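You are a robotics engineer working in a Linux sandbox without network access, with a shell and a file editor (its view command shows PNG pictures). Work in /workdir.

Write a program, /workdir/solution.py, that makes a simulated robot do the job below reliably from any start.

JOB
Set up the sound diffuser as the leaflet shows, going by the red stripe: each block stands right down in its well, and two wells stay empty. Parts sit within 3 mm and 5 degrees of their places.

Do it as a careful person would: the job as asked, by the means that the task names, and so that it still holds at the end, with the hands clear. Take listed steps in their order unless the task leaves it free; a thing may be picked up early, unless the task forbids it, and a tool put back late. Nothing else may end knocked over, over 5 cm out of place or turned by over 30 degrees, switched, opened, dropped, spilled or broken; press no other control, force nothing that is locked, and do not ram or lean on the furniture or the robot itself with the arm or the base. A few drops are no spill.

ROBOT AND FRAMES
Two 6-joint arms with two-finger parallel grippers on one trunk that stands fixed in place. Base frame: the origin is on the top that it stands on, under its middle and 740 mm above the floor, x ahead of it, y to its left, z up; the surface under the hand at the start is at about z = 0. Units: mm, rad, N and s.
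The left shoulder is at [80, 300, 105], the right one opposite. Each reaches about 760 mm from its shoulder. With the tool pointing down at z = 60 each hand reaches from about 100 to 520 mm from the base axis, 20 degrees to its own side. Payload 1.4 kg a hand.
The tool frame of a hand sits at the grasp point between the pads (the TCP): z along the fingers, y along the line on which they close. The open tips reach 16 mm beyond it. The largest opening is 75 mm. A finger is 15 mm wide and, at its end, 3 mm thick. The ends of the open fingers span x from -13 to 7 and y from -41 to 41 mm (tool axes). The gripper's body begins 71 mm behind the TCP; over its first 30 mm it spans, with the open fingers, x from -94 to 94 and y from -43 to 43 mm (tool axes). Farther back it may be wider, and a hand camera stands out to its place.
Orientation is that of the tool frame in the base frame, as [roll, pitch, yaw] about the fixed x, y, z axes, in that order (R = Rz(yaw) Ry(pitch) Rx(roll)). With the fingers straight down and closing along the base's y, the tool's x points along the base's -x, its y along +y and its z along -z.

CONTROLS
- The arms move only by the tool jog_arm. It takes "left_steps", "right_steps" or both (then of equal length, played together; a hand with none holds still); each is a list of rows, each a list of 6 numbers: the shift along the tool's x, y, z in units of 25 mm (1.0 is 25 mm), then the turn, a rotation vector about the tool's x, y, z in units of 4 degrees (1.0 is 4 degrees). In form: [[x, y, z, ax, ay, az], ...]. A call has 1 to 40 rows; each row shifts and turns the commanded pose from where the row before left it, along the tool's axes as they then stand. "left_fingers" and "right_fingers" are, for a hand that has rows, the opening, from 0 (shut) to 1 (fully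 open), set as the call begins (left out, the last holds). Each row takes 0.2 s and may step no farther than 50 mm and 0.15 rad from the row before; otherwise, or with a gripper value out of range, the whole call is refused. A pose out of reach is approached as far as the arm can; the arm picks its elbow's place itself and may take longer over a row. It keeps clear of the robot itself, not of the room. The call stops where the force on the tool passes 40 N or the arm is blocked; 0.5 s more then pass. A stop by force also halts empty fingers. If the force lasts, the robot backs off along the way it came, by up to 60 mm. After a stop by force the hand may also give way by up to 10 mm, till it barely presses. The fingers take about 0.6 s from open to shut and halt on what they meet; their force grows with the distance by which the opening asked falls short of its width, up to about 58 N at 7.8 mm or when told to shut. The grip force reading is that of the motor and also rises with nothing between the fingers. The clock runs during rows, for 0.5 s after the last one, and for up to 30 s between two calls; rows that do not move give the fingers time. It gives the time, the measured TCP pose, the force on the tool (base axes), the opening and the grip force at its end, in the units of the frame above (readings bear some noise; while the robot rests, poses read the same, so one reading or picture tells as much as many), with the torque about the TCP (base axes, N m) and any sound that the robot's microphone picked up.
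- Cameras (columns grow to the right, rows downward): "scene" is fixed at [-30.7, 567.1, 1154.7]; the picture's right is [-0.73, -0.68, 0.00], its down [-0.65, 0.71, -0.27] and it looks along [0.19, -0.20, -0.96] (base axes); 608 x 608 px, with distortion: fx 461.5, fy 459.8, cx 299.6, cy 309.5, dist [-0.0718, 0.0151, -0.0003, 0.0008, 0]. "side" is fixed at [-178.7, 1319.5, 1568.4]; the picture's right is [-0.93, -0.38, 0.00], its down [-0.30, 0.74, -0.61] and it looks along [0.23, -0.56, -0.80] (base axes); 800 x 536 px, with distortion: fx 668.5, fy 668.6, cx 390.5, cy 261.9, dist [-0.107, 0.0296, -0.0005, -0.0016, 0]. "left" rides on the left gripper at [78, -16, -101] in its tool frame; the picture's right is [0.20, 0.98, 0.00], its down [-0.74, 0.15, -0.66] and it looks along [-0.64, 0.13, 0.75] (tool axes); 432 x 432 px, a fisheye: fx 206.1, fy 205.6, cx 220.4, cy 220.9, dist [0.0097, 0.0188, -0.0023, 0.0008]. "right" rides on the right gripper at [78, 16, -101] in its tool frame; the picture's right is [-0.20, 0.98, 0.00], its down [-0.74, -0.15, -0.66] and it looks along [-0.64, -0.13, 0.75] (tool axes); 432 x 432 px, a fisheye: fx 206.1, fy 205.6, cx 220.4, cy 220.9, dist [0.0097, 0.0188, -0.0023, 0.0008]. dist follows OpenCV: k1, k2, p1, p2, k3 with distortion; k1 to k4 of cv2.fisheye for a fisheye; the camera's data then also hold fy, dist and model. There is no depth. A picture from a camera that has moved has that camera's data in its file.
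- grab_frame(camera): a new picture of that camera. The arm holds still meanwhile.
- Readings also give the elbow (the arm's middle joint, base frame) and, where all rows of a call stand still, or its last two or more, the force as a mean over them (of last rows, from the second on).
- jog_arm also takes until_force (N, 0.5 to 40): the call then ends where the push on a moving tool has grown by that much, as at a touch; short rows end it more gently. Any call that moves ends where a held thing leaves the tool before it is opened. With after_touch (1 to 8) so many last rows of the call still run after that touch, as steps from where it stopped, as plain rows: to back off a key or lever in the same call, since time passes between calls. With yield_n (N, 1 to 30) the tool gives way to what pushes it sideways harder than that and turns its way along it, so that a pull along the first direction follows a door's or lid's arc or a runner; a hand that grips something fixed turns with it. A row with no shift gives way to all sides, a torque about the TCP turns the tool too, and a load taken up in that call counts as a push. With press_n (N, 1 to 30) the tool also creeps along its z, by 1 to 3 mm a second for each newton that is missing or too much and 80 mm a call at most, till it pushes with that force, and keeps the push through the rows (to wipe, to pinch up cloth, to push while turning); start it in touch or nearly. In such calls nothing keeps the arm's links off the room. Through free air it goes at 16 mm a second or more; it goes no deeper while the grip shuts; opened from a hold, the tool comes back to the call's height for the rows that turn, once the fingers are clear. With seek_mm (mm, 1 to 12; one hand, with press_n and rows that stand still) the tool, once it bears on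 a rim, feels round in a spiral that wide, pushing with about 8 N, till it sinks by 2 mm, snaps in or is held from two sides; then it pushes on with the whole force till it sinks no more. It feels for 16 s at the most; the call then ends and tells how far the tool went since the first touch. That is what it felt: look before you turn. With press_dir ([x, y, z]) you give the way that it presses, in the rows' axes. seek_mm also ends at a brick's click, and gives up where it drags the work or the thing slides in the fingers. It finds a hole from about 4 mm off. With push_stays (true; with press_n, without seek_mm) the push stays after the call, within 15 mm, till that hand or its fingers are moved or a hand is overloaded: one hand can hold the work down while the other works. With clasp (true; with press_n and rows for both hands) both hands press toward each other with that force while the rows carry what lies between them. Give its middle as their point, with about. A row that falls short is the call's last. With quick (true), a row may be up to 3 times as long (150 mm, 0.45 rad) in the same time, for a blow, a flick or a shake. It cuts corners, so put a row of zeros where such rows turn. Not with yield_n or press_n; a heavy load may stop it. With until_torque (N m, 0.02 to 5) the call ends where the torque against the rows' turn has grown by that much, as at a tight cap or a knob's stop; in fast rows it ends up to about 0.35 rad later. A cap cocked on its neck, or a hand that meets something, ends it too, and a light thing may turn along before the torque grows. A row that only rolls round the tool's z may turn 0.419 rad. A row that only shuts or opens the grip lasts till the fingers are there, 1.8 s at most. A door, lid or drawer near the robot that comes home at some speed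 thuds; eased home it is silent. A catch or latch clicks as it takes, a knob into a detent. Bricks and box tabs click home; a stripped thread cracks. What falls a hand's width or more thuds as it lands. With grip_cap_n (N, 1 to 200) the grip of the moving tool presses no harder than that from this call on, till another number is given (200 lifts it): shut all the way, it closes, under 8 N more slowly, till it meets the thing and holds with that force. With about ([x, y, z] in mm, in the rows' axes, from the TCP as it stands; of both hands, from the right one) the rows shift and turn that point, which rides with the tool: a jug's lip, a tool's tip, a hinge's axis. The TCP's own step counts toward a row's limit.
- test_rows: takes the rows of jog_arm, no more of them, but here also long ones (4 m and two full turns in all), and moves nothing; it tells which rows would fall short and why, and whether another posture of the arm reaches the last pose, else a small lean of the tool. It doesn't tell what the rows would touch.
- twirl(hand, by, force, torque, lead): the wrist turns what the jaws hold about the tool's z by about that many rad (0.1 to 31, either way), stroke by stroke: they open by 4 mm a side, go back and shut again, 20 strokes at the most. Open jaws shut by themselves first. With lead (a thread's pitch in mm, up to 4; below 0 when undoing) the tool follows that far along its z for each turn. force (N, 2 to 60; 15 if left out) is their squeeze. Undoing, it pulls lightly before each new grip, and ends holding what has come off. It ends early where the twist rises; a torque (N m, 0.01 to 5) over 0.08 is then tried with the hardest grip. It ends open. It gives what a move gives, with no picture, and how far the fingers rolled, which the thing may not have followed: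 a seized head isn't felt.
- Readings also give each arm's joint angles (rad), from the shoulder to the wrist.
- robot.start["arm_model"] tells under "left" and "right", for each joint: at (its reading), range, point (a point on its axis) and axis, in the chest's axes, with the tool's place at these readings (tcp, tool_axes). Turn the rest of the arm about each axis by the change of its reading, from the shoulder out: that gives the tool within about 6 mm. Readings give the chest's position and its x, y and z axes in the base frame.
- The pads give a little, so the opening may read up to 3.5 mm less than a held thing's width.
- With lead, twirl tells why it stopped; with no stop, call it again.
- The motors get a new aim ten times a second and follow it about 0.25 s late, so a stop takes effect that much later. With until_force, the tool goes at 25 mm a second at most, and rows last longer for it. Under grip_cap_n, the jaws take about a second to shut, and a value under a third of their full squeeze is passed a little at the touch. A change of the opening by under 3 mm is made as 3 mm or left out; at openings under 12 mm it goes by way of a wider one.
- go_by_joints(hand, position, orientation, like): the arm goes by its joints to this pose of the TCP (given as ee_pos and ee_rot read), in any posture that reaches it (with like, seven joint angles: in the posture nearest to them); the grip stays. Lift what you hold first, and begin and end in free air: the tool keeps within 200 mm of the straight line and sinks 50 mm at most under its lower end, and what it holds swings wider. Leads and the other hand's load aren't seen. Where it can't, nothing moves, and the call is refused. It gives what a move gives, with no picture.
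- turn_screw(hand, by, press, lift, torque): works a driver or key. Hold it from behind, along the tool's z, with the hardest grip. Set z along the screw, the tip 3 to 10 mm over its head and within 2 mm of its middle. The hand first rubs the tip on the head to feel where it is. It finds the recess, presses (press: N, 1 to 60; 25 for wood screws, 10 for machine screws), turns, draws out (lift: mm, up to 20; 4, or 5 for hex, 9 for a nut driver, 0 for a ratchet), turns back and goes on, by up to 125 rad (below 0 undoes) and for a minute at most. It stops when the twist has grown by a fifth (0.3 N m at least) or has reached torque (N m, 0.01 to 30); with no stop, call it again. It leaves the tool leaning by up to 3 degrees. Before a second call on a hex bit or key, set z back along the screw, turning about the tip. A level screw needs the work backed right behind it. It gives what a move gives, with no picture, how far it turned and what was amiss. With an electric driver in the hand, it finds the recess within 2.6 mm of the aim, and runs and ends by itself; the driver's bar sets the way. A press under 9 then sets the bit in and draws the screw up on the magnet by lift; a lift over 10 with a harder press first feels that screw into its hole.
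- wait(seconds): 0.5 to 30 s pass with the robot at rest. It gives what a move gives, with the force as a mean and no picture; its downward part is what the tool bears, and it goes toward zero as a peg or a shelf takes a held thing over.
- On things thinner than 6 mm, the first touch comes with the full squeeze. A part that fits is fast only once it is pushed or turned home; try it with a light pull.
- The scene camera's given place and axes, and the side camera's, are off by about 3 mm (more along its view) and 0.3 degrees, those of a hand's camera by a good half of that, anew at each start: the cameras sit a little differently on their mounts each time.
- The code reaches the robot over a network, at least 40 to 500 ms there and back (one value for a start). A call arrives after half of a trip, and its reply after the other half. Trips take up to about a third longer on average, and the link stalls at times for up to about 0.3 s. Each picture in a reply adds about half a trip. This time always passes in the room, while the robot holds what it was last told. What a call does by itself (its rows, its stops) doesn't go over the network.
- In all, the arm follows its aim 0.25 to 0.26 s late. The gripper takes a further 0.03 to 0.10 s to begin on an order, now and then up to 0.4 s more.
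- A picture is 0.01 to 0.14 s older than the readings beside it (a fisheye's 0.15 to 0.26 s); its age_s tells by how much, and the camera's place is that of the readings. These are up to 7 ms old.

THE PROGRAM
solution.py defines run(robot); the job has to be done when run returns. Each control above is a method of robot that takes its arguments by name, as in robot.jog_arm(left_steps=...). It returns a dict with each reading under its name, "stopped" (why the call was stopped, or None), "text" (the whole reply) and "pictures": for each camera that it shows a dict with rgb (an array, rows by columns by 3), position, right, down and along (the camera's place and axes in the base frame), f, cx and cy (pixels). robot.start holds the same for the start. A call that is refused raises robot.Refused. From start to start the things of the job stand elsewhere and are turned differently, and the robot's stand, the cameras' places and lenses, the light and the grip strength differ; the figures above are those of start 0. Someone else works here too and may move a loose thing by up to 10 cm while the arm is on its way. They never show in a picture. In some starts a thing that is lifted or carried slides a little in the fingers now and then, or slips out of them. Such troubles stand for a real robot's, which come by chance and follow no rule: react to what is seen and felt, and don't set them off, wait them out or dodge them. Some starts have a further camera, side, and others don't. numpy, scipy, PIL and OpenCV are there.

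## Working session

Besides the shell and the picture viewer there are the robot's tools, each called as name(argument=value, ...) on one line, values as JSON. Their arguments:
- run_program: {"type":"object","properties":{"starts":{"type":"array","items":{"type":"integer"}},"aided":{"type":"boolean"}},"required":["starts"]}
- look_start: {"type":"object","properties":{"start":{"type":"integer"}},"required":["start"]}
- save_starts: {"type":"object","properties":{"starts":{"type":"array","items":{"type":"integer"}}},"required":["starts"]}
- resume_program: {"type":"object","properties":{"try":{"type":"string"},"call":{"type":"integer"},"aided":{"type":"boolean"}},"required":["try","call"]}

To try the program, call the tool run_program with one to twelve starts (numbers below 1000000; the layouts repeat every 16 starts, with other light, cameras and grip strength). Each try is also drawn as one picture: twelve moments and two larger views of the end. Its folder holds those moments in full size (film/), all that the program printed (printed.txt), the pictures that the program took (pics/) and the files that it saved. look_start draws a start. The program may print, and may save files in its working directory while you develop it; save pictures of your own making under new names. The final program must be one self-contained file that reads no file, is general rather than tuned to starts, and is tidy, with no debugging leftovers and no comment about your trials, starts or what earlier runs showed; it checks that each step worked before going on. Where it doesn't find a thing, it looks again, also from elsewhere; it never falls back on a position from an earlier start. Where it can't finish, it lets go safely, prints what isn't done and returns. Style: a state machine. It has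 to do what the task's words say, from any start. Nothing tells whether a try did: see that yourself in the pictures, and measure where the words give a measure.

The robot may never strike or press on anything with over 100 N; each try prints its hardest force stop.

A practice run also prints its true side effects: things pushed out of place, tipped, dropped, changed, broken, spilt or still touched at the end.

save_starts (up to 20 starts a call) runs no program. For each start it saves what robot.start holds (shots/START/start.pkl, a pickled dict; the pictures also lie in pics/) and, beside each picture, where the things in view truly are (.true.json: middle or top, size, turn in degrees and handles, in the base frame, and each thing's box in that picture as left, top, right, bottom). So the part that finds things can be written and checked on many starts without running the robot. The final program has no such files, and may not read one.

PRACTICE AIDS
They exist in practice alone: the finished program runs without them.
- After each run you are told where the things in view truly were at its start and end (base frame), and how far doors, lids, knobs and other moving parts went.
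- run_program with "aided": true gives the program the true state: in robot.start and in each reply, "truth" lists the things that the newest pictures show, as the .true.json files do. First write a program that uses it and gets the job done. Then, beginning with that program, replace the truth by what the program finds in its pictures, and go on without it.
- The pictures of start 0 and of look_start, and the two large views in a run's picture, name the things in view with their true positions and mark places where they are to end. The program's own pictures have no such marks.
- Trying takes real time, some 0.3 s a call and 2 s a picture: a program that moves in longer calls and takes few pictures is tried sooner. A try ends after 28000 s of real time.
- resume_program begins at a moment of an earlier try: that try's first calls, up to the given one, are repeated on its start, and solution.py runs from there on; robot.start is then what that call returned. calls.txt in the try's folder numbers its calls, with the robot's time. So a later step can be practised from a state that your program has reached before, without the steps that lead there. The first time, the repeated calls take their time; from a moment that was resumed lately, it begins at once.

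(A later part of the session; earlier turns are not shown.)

View /workdir/v/sc0.png

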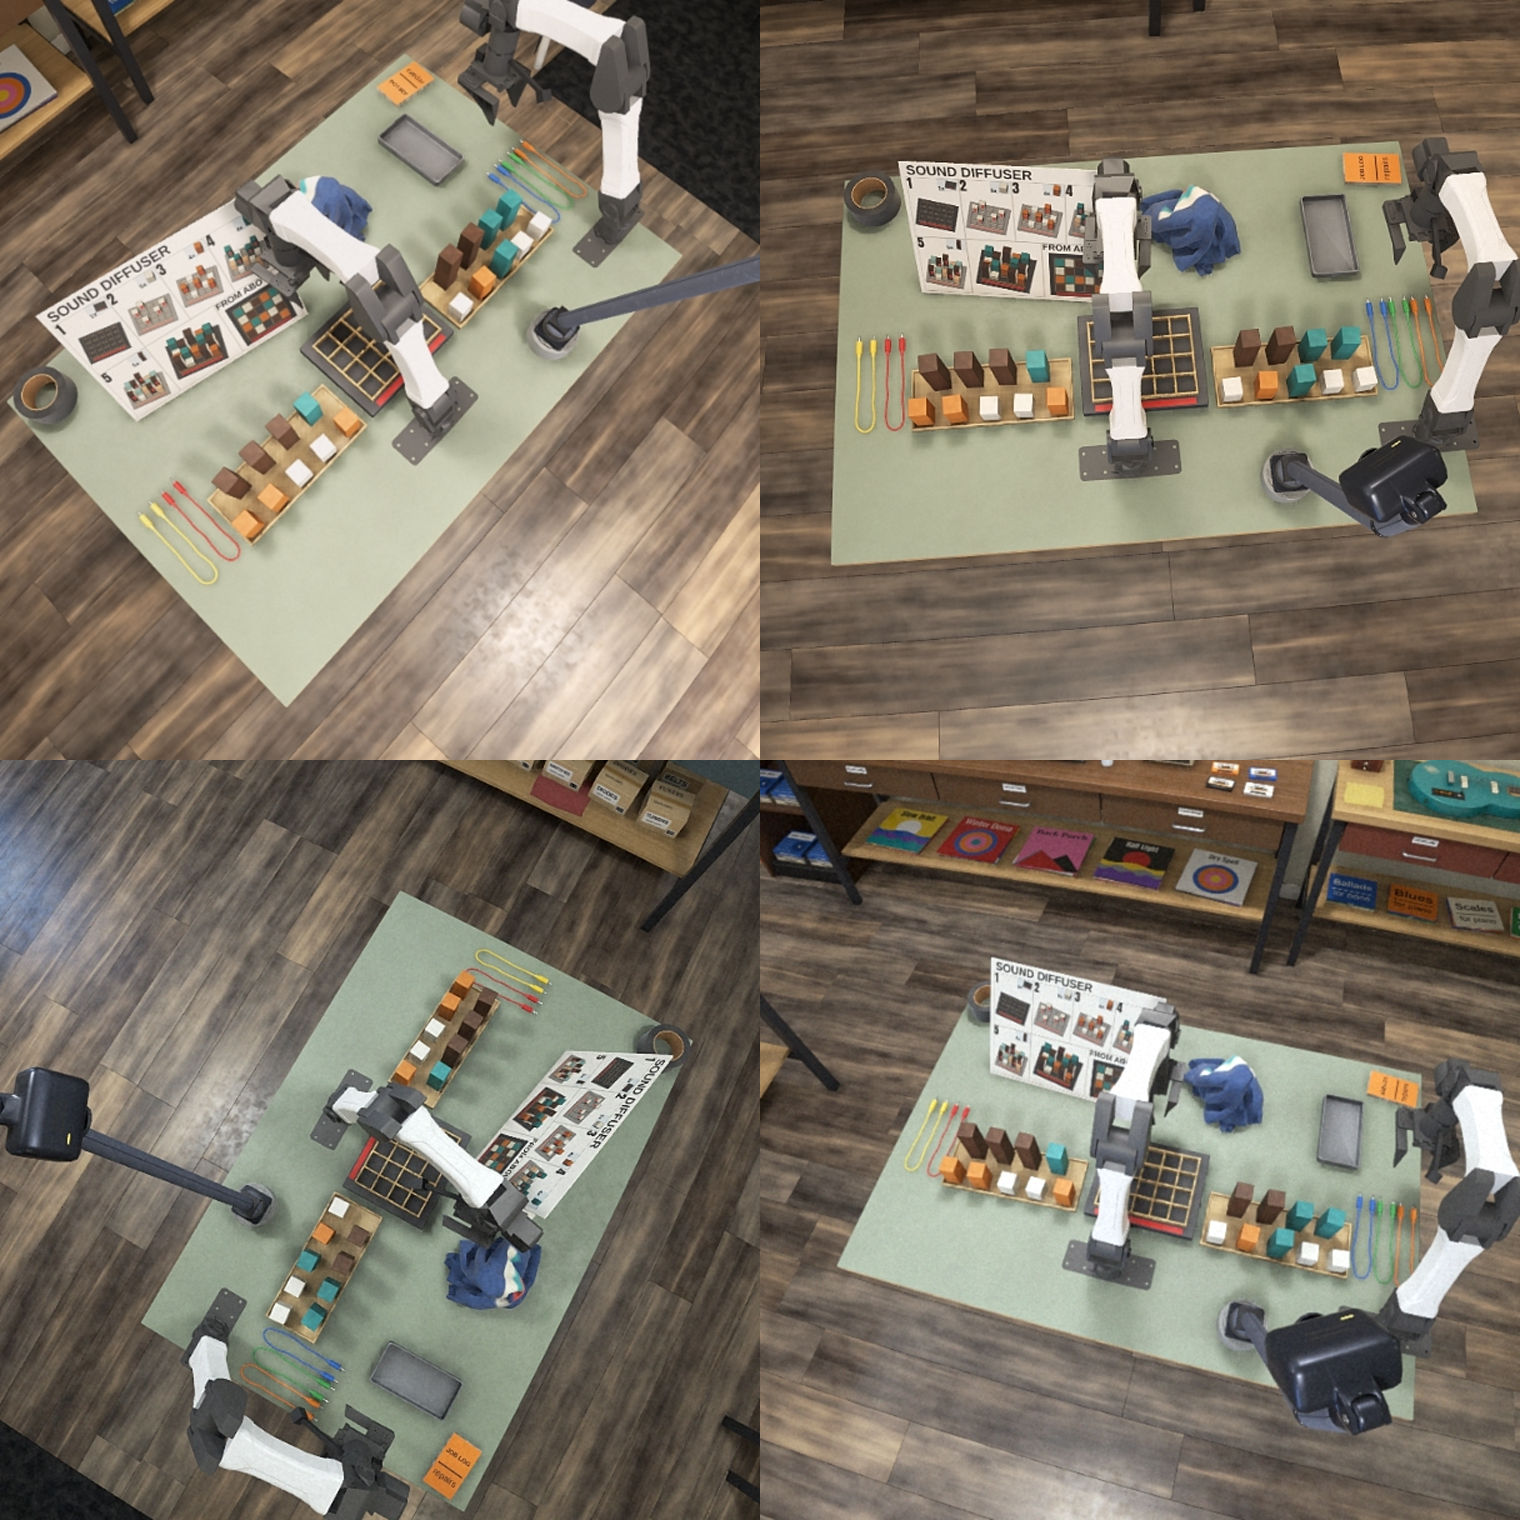

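View /workdir/v/sc2.png

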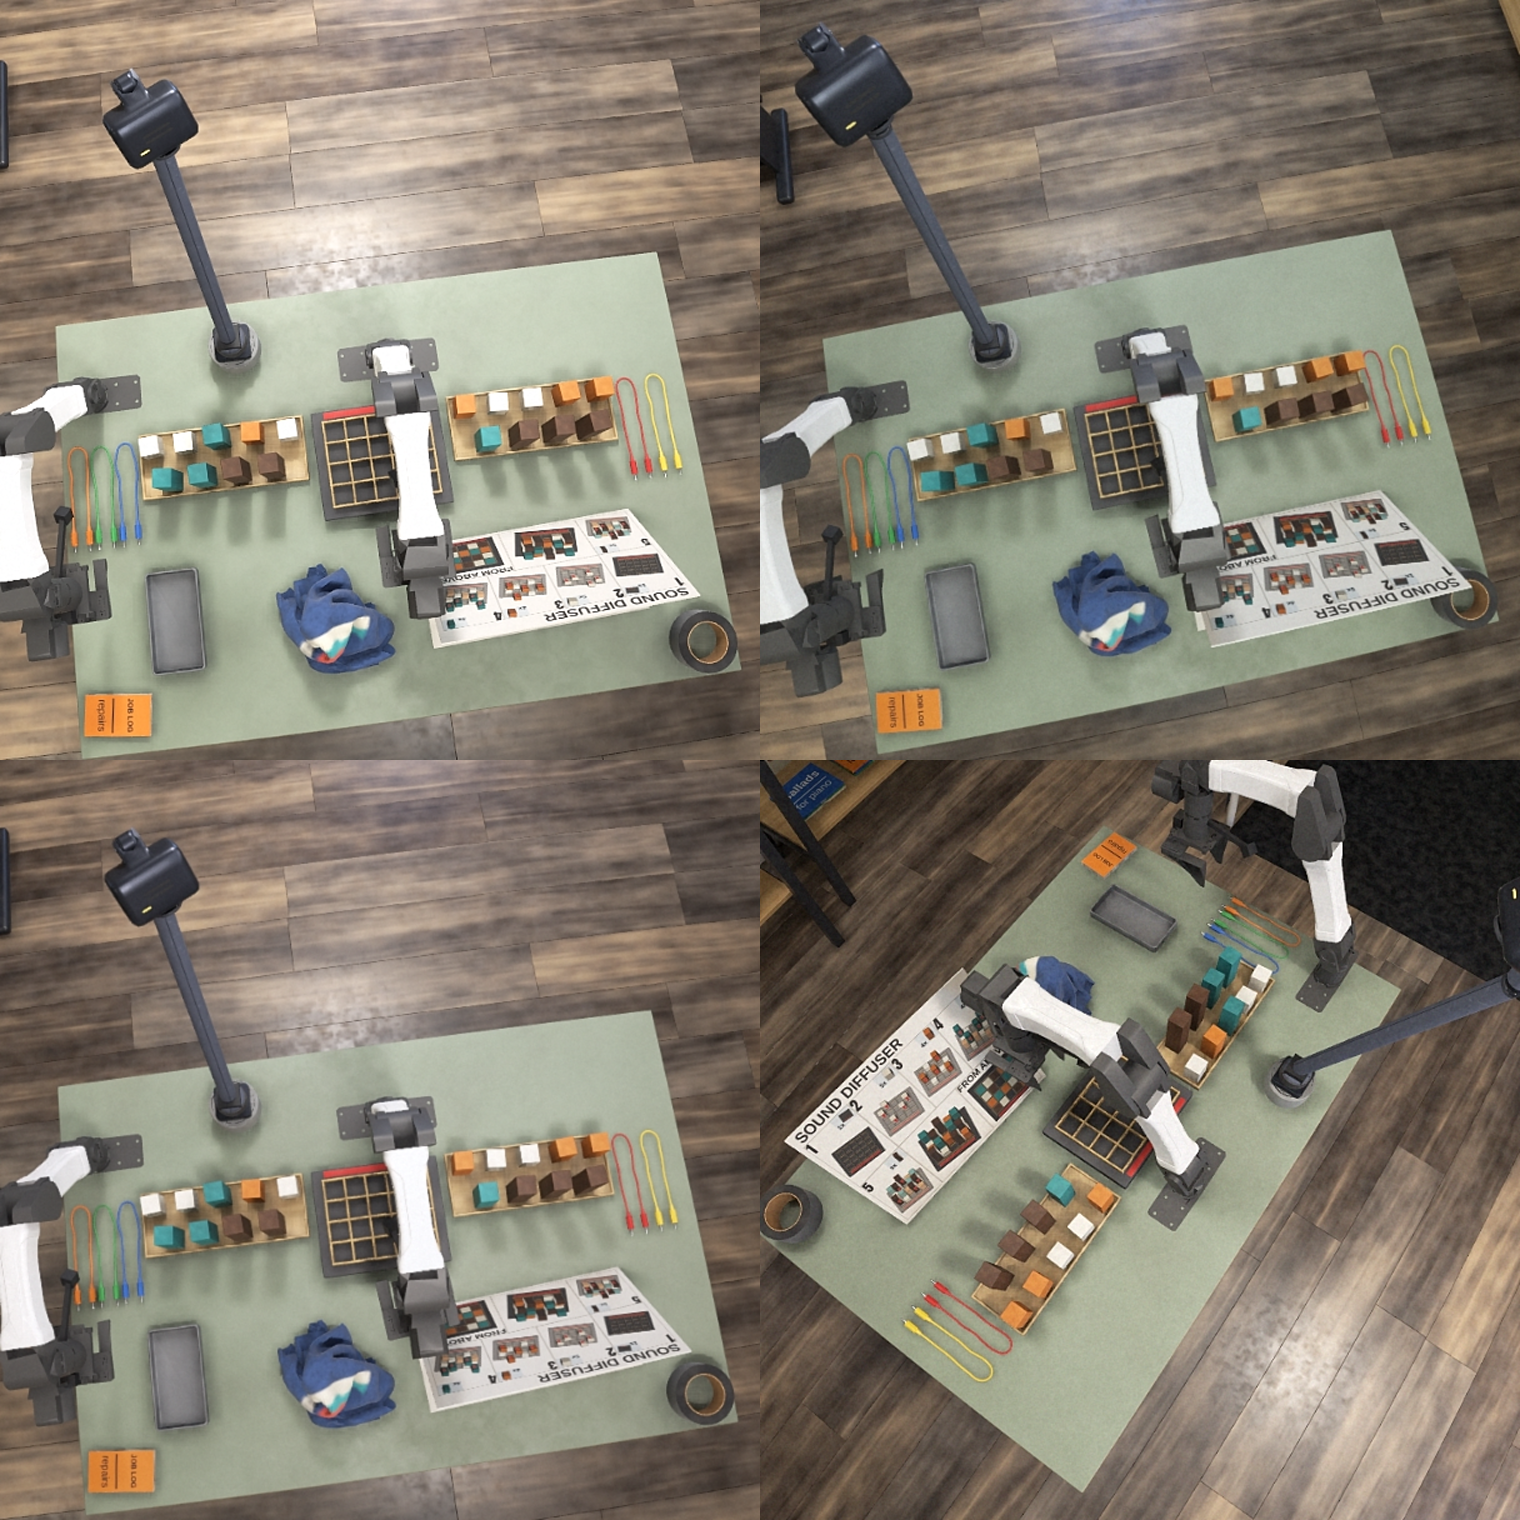

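```bash
cd /workdir; python3 -c "
import json,pickle
for i in range(16):
    d=pickle.load(open(f'shots/{i}/start.pkl','rb'))
    print(i,d['left_ee_pos'],d['left_ee_rot'],d['right_ee_pos'],list(d['pictures']))
    T={}
    for c in d['pictures']:
        for t in json.load(open(f'shots/{i}/pics/000_{c}.true.json'))['things']:
            T[(t['name'],tuple(t['centre']))]=t
    print('   ',' '.join('%s(%d,%d,%d)'%(t['name'][0],t['centre'][0],t['centre'][1],t['yaw']) for k,t in sorted(T.items(),key=lambda a:(a[0][1][1]))))
"
```

```text
0 [398.0, 295.1, 121.1] [-3.133, -0.003, -3.141] [397.0, -295.8, 124.4] ['scene', 'right', 'left', 'side']
    s(181,-180,-85) l(251,-146,-95) s(181,-113,-89) l(251,-79,-88) l(181,-46,-87) m(181,21,-94) s(181,88,-88) d(260,260,-90) m(181,432,-93) l(251,466,-91) s(181,499,-95) s(181,566,-92) e(251,600,-92) m(181,633,-86) e(251,667,-85) m(181,700,-90)
1 [396.1, 296.0, 134.9] [-3.136, -0.01, -3.138] [397.5, -295.8, 124.4] ['scene', 'right', 'left', 'side']
    s(181,-180,-85) l(251,-146,-95) s(181,-113,-89) l(251,-79,-88) l(181,-46,-87) m(181,21,-94) s(181,88,-88) d(260,260,-90) m(181,432,-93) l(251,466,-91) s(181,499,-95) s(181,566,-92) e(251,600,-92) m(181,633,-86) e(251,667,-85) m(181,700,-90)
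2 [386.6, 220.7, 127.9] [-3.135, -0.009, 3.14] [396.7, -295.4, 124.2] ['scene', 'right', 'left', 'side']
    s(176,-178,-85) l(246,-144,-95) s(175,-111,-89) l(245,-77,-88) l(175,-44,-87) m(175,23,-94) s(174,90,-88) d(260,263,-90) m(156,439,-97) l(228,469,-95) s(160,506,-99) s(164,573,-96) e(236,602,-96) m(168,640,-90) e(240,669,-89) m(172,707,-94)
3 [396.1, 295.1, 121.4] [-3.133, -0.008, 3.142] [398.4, -295.8, 124.1] ['scene', 'right', 'left', 'side']
    s(181,-180,-85) l(251,-146,-95) s(181,-113,-89) l(251,-79,-88) l(181,-46,-87) m(181,21,-94) s(181,88,-88) d(260,260,-90) m(184,436,-90) l(253,472,-88) s(181,503,-92) s(178,570,-89) e(247,606,-89) m(175,637,-83) e(244,673,-82) m(172,703,-87)
4 [398.1, 294.9, 117.9] [-3.135, -0.002, -3.141] [396.9, -294.8, 124.6] ['scene', 'right', 'left', 'side']
    s(181,-180,-85) l(251,-146,-95) s(181,-113,-89) l(251,-79,-88) l(181,-46,-87) m(181,21,-94) s(181,88,-88) d(260,260,-90) m(181,432,-93) l(251,466,-91) s(181,499,-95) s(181,566,-92) e(251,600,-92) m(181,633,-86) e(251,667,-85) m(181,700,-90)
5 [396.7, 295.1, 121.3] [-3.136, -0.009, 3.142] [396.8, -295.8, 124.3] ['scene', 'right', 'left', 'side']
    s(181,-180,-85) l(251,-146,-95) s(181,-113,-89) l(251,-79,-88) l(181,-46,-87) m(181,21,-94) s(181,88,-88) d(260,260,-90) m(181,432,-93) l(251,466,-91) s(181,499,-95) s(181,566,-92) e(251,600,-92) m(181,633,-86) e(251,667,-85) m(181,700,-90)
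6 [398.3, 295.1, 118.1] [-3.136, 0.007, -3.14] [397.4, -295.4, 123.8] ['scene', 'right', 'left', 'side']
    s(181,-180,-85) l(251,-146,-95) s(181,-113,-89) l(251,-79,-88) l(181,-46,-87) m(181,21,-94) s(181,88,-88) d(260,260,-90) m(183,433,-94) l(253,466,-92) s(184,500,-96) s(185,567,-93) e(255,600,-93) m(186,634,-87) e(256,667,-86) m(187,701,-91)
7 [397.1, 295.9, 121.3] [-3.136, -0.007, -3.14] [395.5, -295.9, 124.8] ['scene', 'right', 'left', 'side']
    s(181,-180,-85) l(251,-146,-95) s(181,-113,-89) l(251,-79,-88) l(181,-46,-87) m(181,21,-94) s(181,88,-88) d(260,260,-90) m(181,432,-93) l(251,466,-91) s(181,499,-95) s(181,566,-92) e(251,600,-92) m(181,633,-86) e(251,667,-85) m(181,700,-90)
8 [395.9, 294.7, 121.3] [-3.133, -0.007, -3.141] [396.3, -295.9, 124.6] ['scene', 'right', 'left', 'side']
    s(181,-180,-85) l(251,-146,-95) s(181,-113,-89) l(251,-79,-88) l(181,-46,-87) m(181,21,-94) s(181,88,-88) d(256,261,-89) m(181,432,-93) l(251,466,-91) s(181,499,-95) s(181,566,-92) e(251,600,-92) m(181,633,-86) e(251,667,-85) m(181,700,-90)
9 [396.3, 295.6, 120.8] [-3.134, -0.009, -3.14] [396.5, -295.4, 124.1] ['scene', 'right', 'left', 'side']
    s(181,-180,-85) l(251,-146,-95) s(181,-113,-89) l(251,-79,-88) l(181,-46,-87) m(181,21,-94) s(181,88,-88) d(260,260,-90) m(181,432,-93) l(251,466,-91) s(181,499,-95) s(181,566,-92) e(251,600,-92) m(181,633,-86) e(251,667,-85) m(181,700,-90)
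10 [398.3, 294.8, 128.6] [-3.133, 0.003, -3.141] [398.9, -295.3, 124.3] ['scene', 'right', 'left', 'side']
    s(181,-180,-85) l(251,-146,-95) s(181,-113,-89) l(251,-79,-88) l(181,-46,-87) m(181,21,-94) s(181,88,-88) d(260,260,-90) m(181,432,-93) l(251,466,-91) s(181,499,-95) s(181,566,-92) e(251,600,-92) m(181,633,-86) e(251,667,-85) m(181,700,-90)
11 [396.1, 295.3, 121.2] [-3.133, -0.011, -3.14] [397.5, -295.6, 124.3] ['scene', 'right', 'left', 'side']
    s(181,-180,-85) l(251,-146,-95) s(181,-113,-89) l(251,-79,-88) l(181,-46,-87) m(181,21,-94) s(181,88,-88) d(260,260,-90) m(181,432,-93) l(251,466,-91) s(181,499,-95) s(181,566,-92) e(251,600,-92) m(181,633,-86) e(251,667,-85) m(181,700,-90)
12 [397.5, 294.7, 119.9] [-3.133, -0.005, 3.142] [397.5, -294.8, 123.8] ['scene', 'right', 'left', 'side']
    s(181,-180,-85) l(251,-146,-95) s(181,-113,-89) l(251,-79,-88) l(181,-46,-87) m(181,21,-94) s(181,88,-88) d(260,260,-90) m(175,432,-91) l(244,468,-89) s(173,499,-93) s(171,566,-90) e(239,602,-90) m(168,633,-84) e(237,668,-83) m(166,700,-88)
13 [397.0, 295.2, 121.7] [-3.134, -0.005, -3.14] [392.1, -296.0, 125.7] ['scene', 'right', 'left', 'side']
    s(181,-180,-85) l(251,-146,-95) s(181,-113,-89) l(251,-79,-88) l(181,-46,-87) m(181,21,-94) s(181,88,-88) d(260,260,-90) m(181,432,-93) l(251,466,-91) s(181,499,-95) s(181,566,-92) e(251,600,-92) m(181,633,-86) e(251,667,-85) m(181,700,-90)
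14 [396.4, 295.1, 126.4] [-3.135, -0.005, 3.142] [397.4, -295.8, 124.0] ['scene', 'right', 'left', 'side']
    s(181,-180,-85) l(251,-146,-95) s(181,-113,-89) l(251,-79,-88) l(181,-46,-87) m(181,21,-94) s(181,88,-88) d(260,260,-90) m(149,437,-95) l(220,469,-93) s(151,504,-97) s(153,571,-94) e(224,603,-94) m(155,638,-88) e(226,670,-87) m(157,705,-92)
15 [397.1, 295.4, 123.1] [-3.135, -0.005, -3.14] [396.7, -295.7, 124.2] ['scene', 'right', 'left', 'side']
    s(181,-180,-85) l(251,-146,-95) s(181,-113,-89) l(251,-79,-88) l(181,-46,-87) m(181,21,-94) s(181,88,-88) d(260,260,-90) m(171,433,-93) l(241,466,-91) s(170,500,-95) s(170,567,-92) e(240,600,-92) m(170,634,-86) e(240,667,-85) m(170,701,-90)
```

```bash
cd /workdir; python3 -c "
import cv2,numpy as np
ims=[]
for i in range(16):
    im=cv2.imread(f'shots/{i}/pics/000_left.png')
    im=cv2.rotate(im,cv2.ROTATE_180)[100:290,20:270]
    ims.append(cv2.resize(im,None,fx=1.6,fy=1.6,interpolation=cv2.INTER_CUBIC))
cv2.imwrite('v/l.png',np.vstack([np.hstack(ims[4*k:4*k+4]) for k in range(4)]))
a=cv2.imread('shots/1/pics/000_side.png');print(a.shape)
cv2.imwrite('v/s.png',cv2.resize(a[100:480,100:560],None,fx=3,fy=3,interpolation=cv2.INTER_CUBIC))
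"
```

```text
(536, 800, 3)
```

View /workdir/v/l.png

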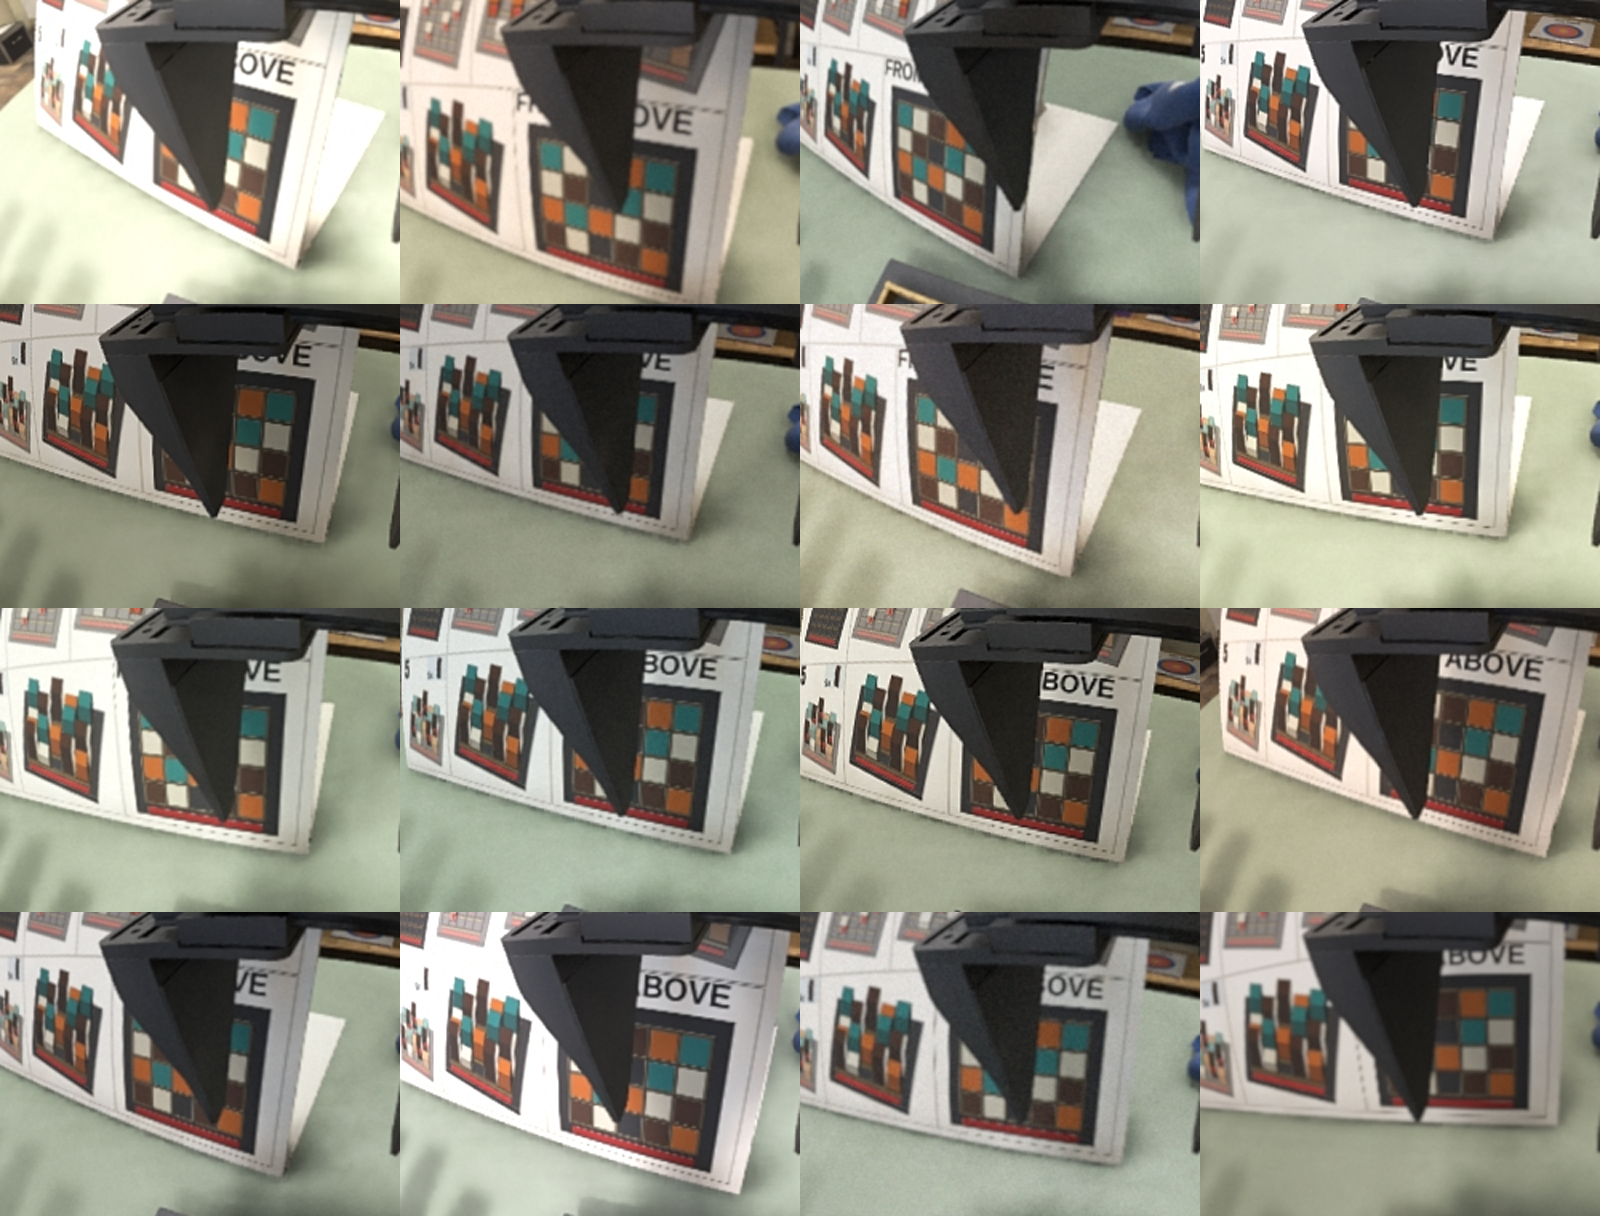

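View /workdir/v/s.png

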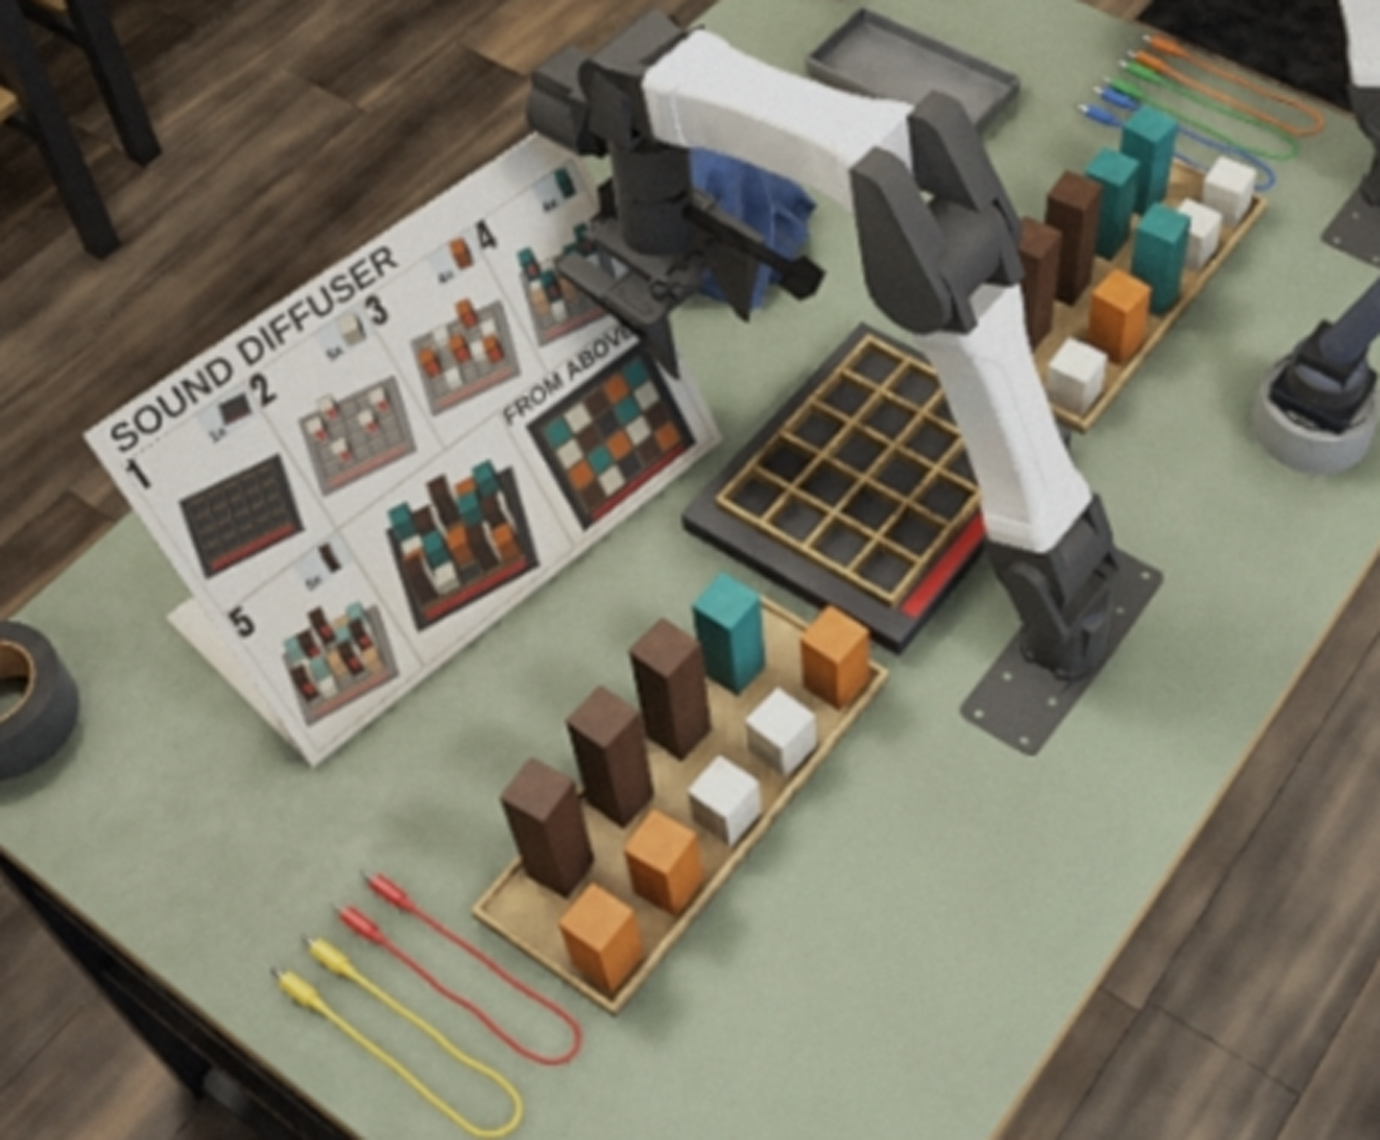

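```bash
cd /workdir; mkdir -p dev; cat > dev/base0.py <<'EOF'
import numpy as np, pickle, cv2
from scipy.spatial.transform import Rotation as Rot
def rv(v): return Rot.from_rotvec(v).as_matrix()
def Rz(a): return rv([0,0,np.radians(a)])
def Ry(a): return rv([0,np.radians(a),0])
def Rx(a): return rv([np.radians(a),0,0])
DOWN=np.diag([-1.,1,-1])
def tool(yaw,lean): return Rz(yaw)@Ry(-lean)@DOWN
LOG=[]
class Arm:
    def __init__(s,robot,h):
        s.r=robot;s.h=h;s.last=robot.start
        s.p,s.R=s.meas()
    def meas(s,d=None):
        d=d or s.last
        return np.array(d[s.h+'_ee_pos'],float),Rot.from_euler('xyz',d[s.h+'_ee_rot']).as_matrix()
    def rows(s,p,R,step=30,turn=6):
        p=np.array(p,float)
        w=Rot.from_matrix(s.R.T@R).as_rotvec()
        n=int(max(1,np.ceil(np.linalg.norm(p-s.p)/step),np.ceil(np.degrees(np.linalg.norm(w))/turn)))
        rows=[];Rc=s.R
        for i in range(n):
            rows.append([float(x) for x in np.r_[Rc.T@(p-s.p)/n/25,np.degrees(w)/n/4]]);Rc=Rc@rv(w/n)
        return rows
    def go(s,p,R,f=None,step=30,turn=6,hold=0,quiet=False,**k):
        rows=s.rows(p,R,step,turn)+[[0.]*6]*hold
        a={s.h+'_steps':rows}
        if f is not None:a[s.h+'_fingers']=f
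        d=s.r.jog_arm(**a,**k);s.last=d;s.p=np.array(p,float);s.R=R
        mp,mR=s.meas()
        LOG.append(dict(kind='go',h=s.h,p=s.p,R=R,d={k:v for k,v in d.items() if k!='pictures'}))
        if not quiet: print(s.h,'t',d['time_s'],'cmd',np.round(s.p,1),'err',np.round(mp-s.p,1),np.round(np.degrees(Rot.from_matrix(mR@R.T).as_rotvec()),2),'F',d[s.h+'_ft_force'],'w',d[s.h+'_width'],d['stopped'],list(d['pictures']))
        return d
    def pic(s,c,tag=''):
        d=s.r.grab_frame(camera=c)
        LOG.append(dict(kind='pic',cam=c,tag=tag,d=d,last={k:v for k,v in s.last.items() if k!='pictures'}))
        return d
def dump(robot): pickle.dump(dict(start=robot.start,log=LOG),open('log.pkl','wb'))
EOF
cat > dev/e1.py <<'EOF'
def run(robot):
    L=Arm(robot,'left')
    d=L.go(L.p,L.R);print(d['text']);print(d.keys())
    for i in range(2): L.go(L.p,L.R)
    L.go([330,295,170],tool(0,10))
    d=L.pic('left');print(d['text']);print(d.keys())
    t=robot.test_rows(left_steps=L.rows([200,344,130],tool(0,30),100,30));print(t)
    t=robot.test_rows(left_steps=L.rows([200,344,260],tool(0,0),100,30));print(t)
    t=robot.test_rows(left_steps=L.rows([300,300,160],tool(0,10),100,30));print(t)
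    for p,y,l in [([260,260,160],0,0),([260,260,100],0,0),([230,260,70],0,0),([260,260,150],0,20),([300,260,200],0,20),([260,260,140],-45,0),([260,260,140],-90,0),([260,260,140],-90,-30),([260,260,150],0,0),([260,260,140],70,0),([280,330,170],20,20),([300,380,190],20,35)]:
        L.go(p,tool(y,l),hold=1);L.pic('left')
    L.go([260,300,180],tool(0,15))
    for ax in range(3):
        for s in [1,1,1,1,1,1,-1,-1,-1,-1,-1,-1]:
            p=L.p.copy();p[ax]+=s
            L.go(p,L.R)
    for p,y,l in [([230,450,190],60,15),([216,560,190],90,15),([216,640,190],90,20),([230,450,190],60,15),([260,300,190],0,15),([230,120,190],-60,15),([216,0,190],-90,15),([216,-90,190],-90,25)]:
        L.go(p,tool(y,l),hold=1);L.pic('left')
    L.pic('scene');L.pic('side')
    dump(robot)
EOF
cat dev/base0.py dev/e1.py > solution.py
```

```text
(no output)
```

run_program(starts=[0], aided=true)

```text
start 0: the program ran to its end; ended at 76 s after 87 calls; force stops 0; side effects: none; picture: runs/003_start0/film.png
truly, at the start (base frame, mm): diffuser frame middle [260.0, 260.0, 20.0], turned -90.0 degrees; short block middle [181.0, 499.0, 28.0], turned -95.0 degrees; short block middle [181.0, 88.0, 28.0], turned -88.0 degrees; short block middle [181.0, 566.0, 28.0], turned -92.0 degrees; short block middle [181.0, -180.0, 28.0], turned -85.0 degrees; short block middle [181.0, -113.0, 28.0], turned -89.0 degrees; medium block middle [181.0, 432.0, 40.0], turned -93.0 degrees; medium block middle [181.0, 633.0, 40.0], turned -86.0 degrees; medium block middle [181.0, 700.0, 40.0], turned -90.0 degrees; medium block middle [181.0, 21.0, 40.0], turned -94.0 degrees; long block middle [181.0, -46.0, 53.0], turned -87.0 degrees; long block middle [251.0, 466.0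, 53.0], turned -91.0 degrees; long block middle [251.0, -146.0, 53.0], turned -95.0 degrees; long block middle [251.0, -79.0, 53.0], turned -88.0 degrees; extra long block middle [251.0, 600.0, 65.0], turned -92.0 degrees; extra long block middle [251.0, 667.0, 65.0], turned -85.0 degrees
truly, at the end (base frame, mm): diffuser frame middle [260.0, 260.0, 20.0], turned -90.0 degrees; short block middle [181.0, 499.0, 28.0], turned -95.0 degrees; short block middle [181.0, 88.0, 28.0], turned -88.0 degrees; short block middle [181.0, 566.0, 28.0], turned -92.0 degrees; short block middle [181.0, -180.0, 28.0], turned -85.0 degrees; short block middle [181.0, -113.0, 28.0], turned -89.0 degrees; medium block middle [181.0, 432.0, 40.0], turned -93.0 degrees; medium block middle [181.0, 633.0, 40.0], turned -86.0 degrees; medium block middle [181.0, 700.0, 40.0], turned -90.0 degrees; medium block middle [181.0, 21.0, 40.0], turned -94.0 degrees; long block middle [181.0, -46.0, 53.0], turned -87.0 degrees; long block middle [251.0, 466.0, 53.0], turned -91.0 degrees; long block middle [251.0, -146.0, 53.0], turned -95.0 degrees; long block middle [251.0, -79.0, 53.0], turned -88.0 degrees; extra long block middle [251.0, 600.0, 65.0], turned -92.0 degrees; extra long block middle [251.0, 667.0, 65.0], turned -85.0 degrees
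.7] w 75.0 None []
left t 47.2 cmd [260. 302. 180.] err [1.9 2.2 0.1] [ 0.09 -0.18 -0.07] F [1.8, 1.3, 1.0] w 75.0 None []
left t 47.9 cmd [260. 301. 180.] err [2.2 1.8 0.3] [ 0.03 -0.18 -0.08] F [0.2, 0.6, 1.1] w 75.0 None []
left t 48.7 cmd [260. 300. 180.] err [2.1 1.1 0.2] [-0.09 -0.18 -0.12] F [1.1, 1.5, 1.1] w 75.0 None []
left t 49.5 cmd [260. 300. 181.] err [ 2.1  0.8 -0.8] [-0.09 -0.18 -0.12] F [0.7, 0.3, -0.5] w 75.0 None []
left t 50.2 cmd [260. 300. 182.] err [ 1.5  0.4 -1.6] [-0.09 -0.07 -0.11] F [-0.9, 1.1, -1.6] w 75.0 None []
left t 51.0 cmd [260. 300. 183.] err [ 0.5  0.3 -1.8] [-0.09  0.1  -0.11] F [-1.0, 0.3, -1.5] w 75.0 None []
left t 51.7 cmd [260. 300. 184.] err [ 0.2  0.8 -1.7] [-0.09  0.1  -0.06] F [-1.9, -0.4, -4.0] w 75.0 None []
left t 52.5 cmd [260. 300. 185.] err [ 0.3  0.6 -2.7] [-0.09  0.1  -0.06] F [-0.1, -0.2, -1.6] w 75.0 None []
left t 53.2 cmd [260. 300. 186.] err [ 0.   1.1 -2.2] [-0.09 -0.01 -0.06] F [-1.0, -0.3, -2.7] w 75.0 None []
left t 54.0 cmd [260. 300. 185.] err [-0.2  1.1 -1.2] [-0.09  0.1  -0.06] F [-2.5, -0.3, -4.1] w 75.0 None []
left t 54.7 cmd [260. 300. 184.] err [-0.2  0.9 -0.2] [-0.09  0.1  -0.11] F [-0.8, 0.5, -1.0] w 75.0 None []
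left t 55.5 cmd [260. 300. 183.] err [-0.2  0.9  0.8] [-0.09  0.1  -0.11] F [0.9, -0.3, 0.6] w 75.0 None []
left t 56.2 cmd [260. 300. 182.] err [-0.3  1.   1.3] [-0.09  0.1  -0.11] F [2.1, -0.1, 2.2] w 75.0 None []
left t 57.0 cmd [260. 300. 181.] err [-0.5  0.8  1.7] [-0.09  0.22 -0.11] F [1.4, 0.3, 2.3] w 75.0 None []
left t 57.7 cmd [260. 300. 180.] err [-0.9  0.8  0.5] [-0.09  0.39 -0.11] F [1.9, 0.8, 1.9] w 75.0 None []
left t 60.8 cmd [230. 450. 190.] err [ 1.5 -1.5 -0.3] [-0.09 -0.18 -0.83] F [-2.2, -2.0, -3.6] w 75.0 None []
left t 62.6 cmd [216. 560. 190.] err [ 1.2 -2.1 -0.3] [-0.22 -0.31 -0.67] F [-1.1, -3.4, -2.8] w 75.0 None []
left t 64.0 cmd [216. 640. 190.] err [ 1.4 -4.9 -1.3] [-0.92 -0.41  0.07] F [-1.8, -4.4, -2.3] w 75.0 None []
left t 66.3 cmd [230. 450. 190.] err [-0.1  3.3  1. ] [ 0.46 -0.03  0.13] F [2.0, 2.2, 2.0] w 75.0 None []
left t 69.3 cmd [260. 300. 190.] err [-0.6  3.   0.1] [0.31 0.11 0.98] F [-0.8, 0.5, -1.4] w 75.0 None []
left t 72.3 cmd [230. 120. 190.] err [-2.4  5.6 -1.3] [0.47 0.3  0.6 ] F [-1.6, 2.3, -2.2] w 75.0 None []
left t 74.2 cmd [216.   0. 190.] err [0.2 3.8 0.8] [-0.3  -0.42  0.64] F [-1.6, 3.2, -3.7] w 75.0 None []
left t 75.6 cmd [216. -90. 190.] err [-0.2  6.4  1.3] [ 0.59 -0.29  0.15] F [-1.8, 5.3, -3.3] w 75.0 None []
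```

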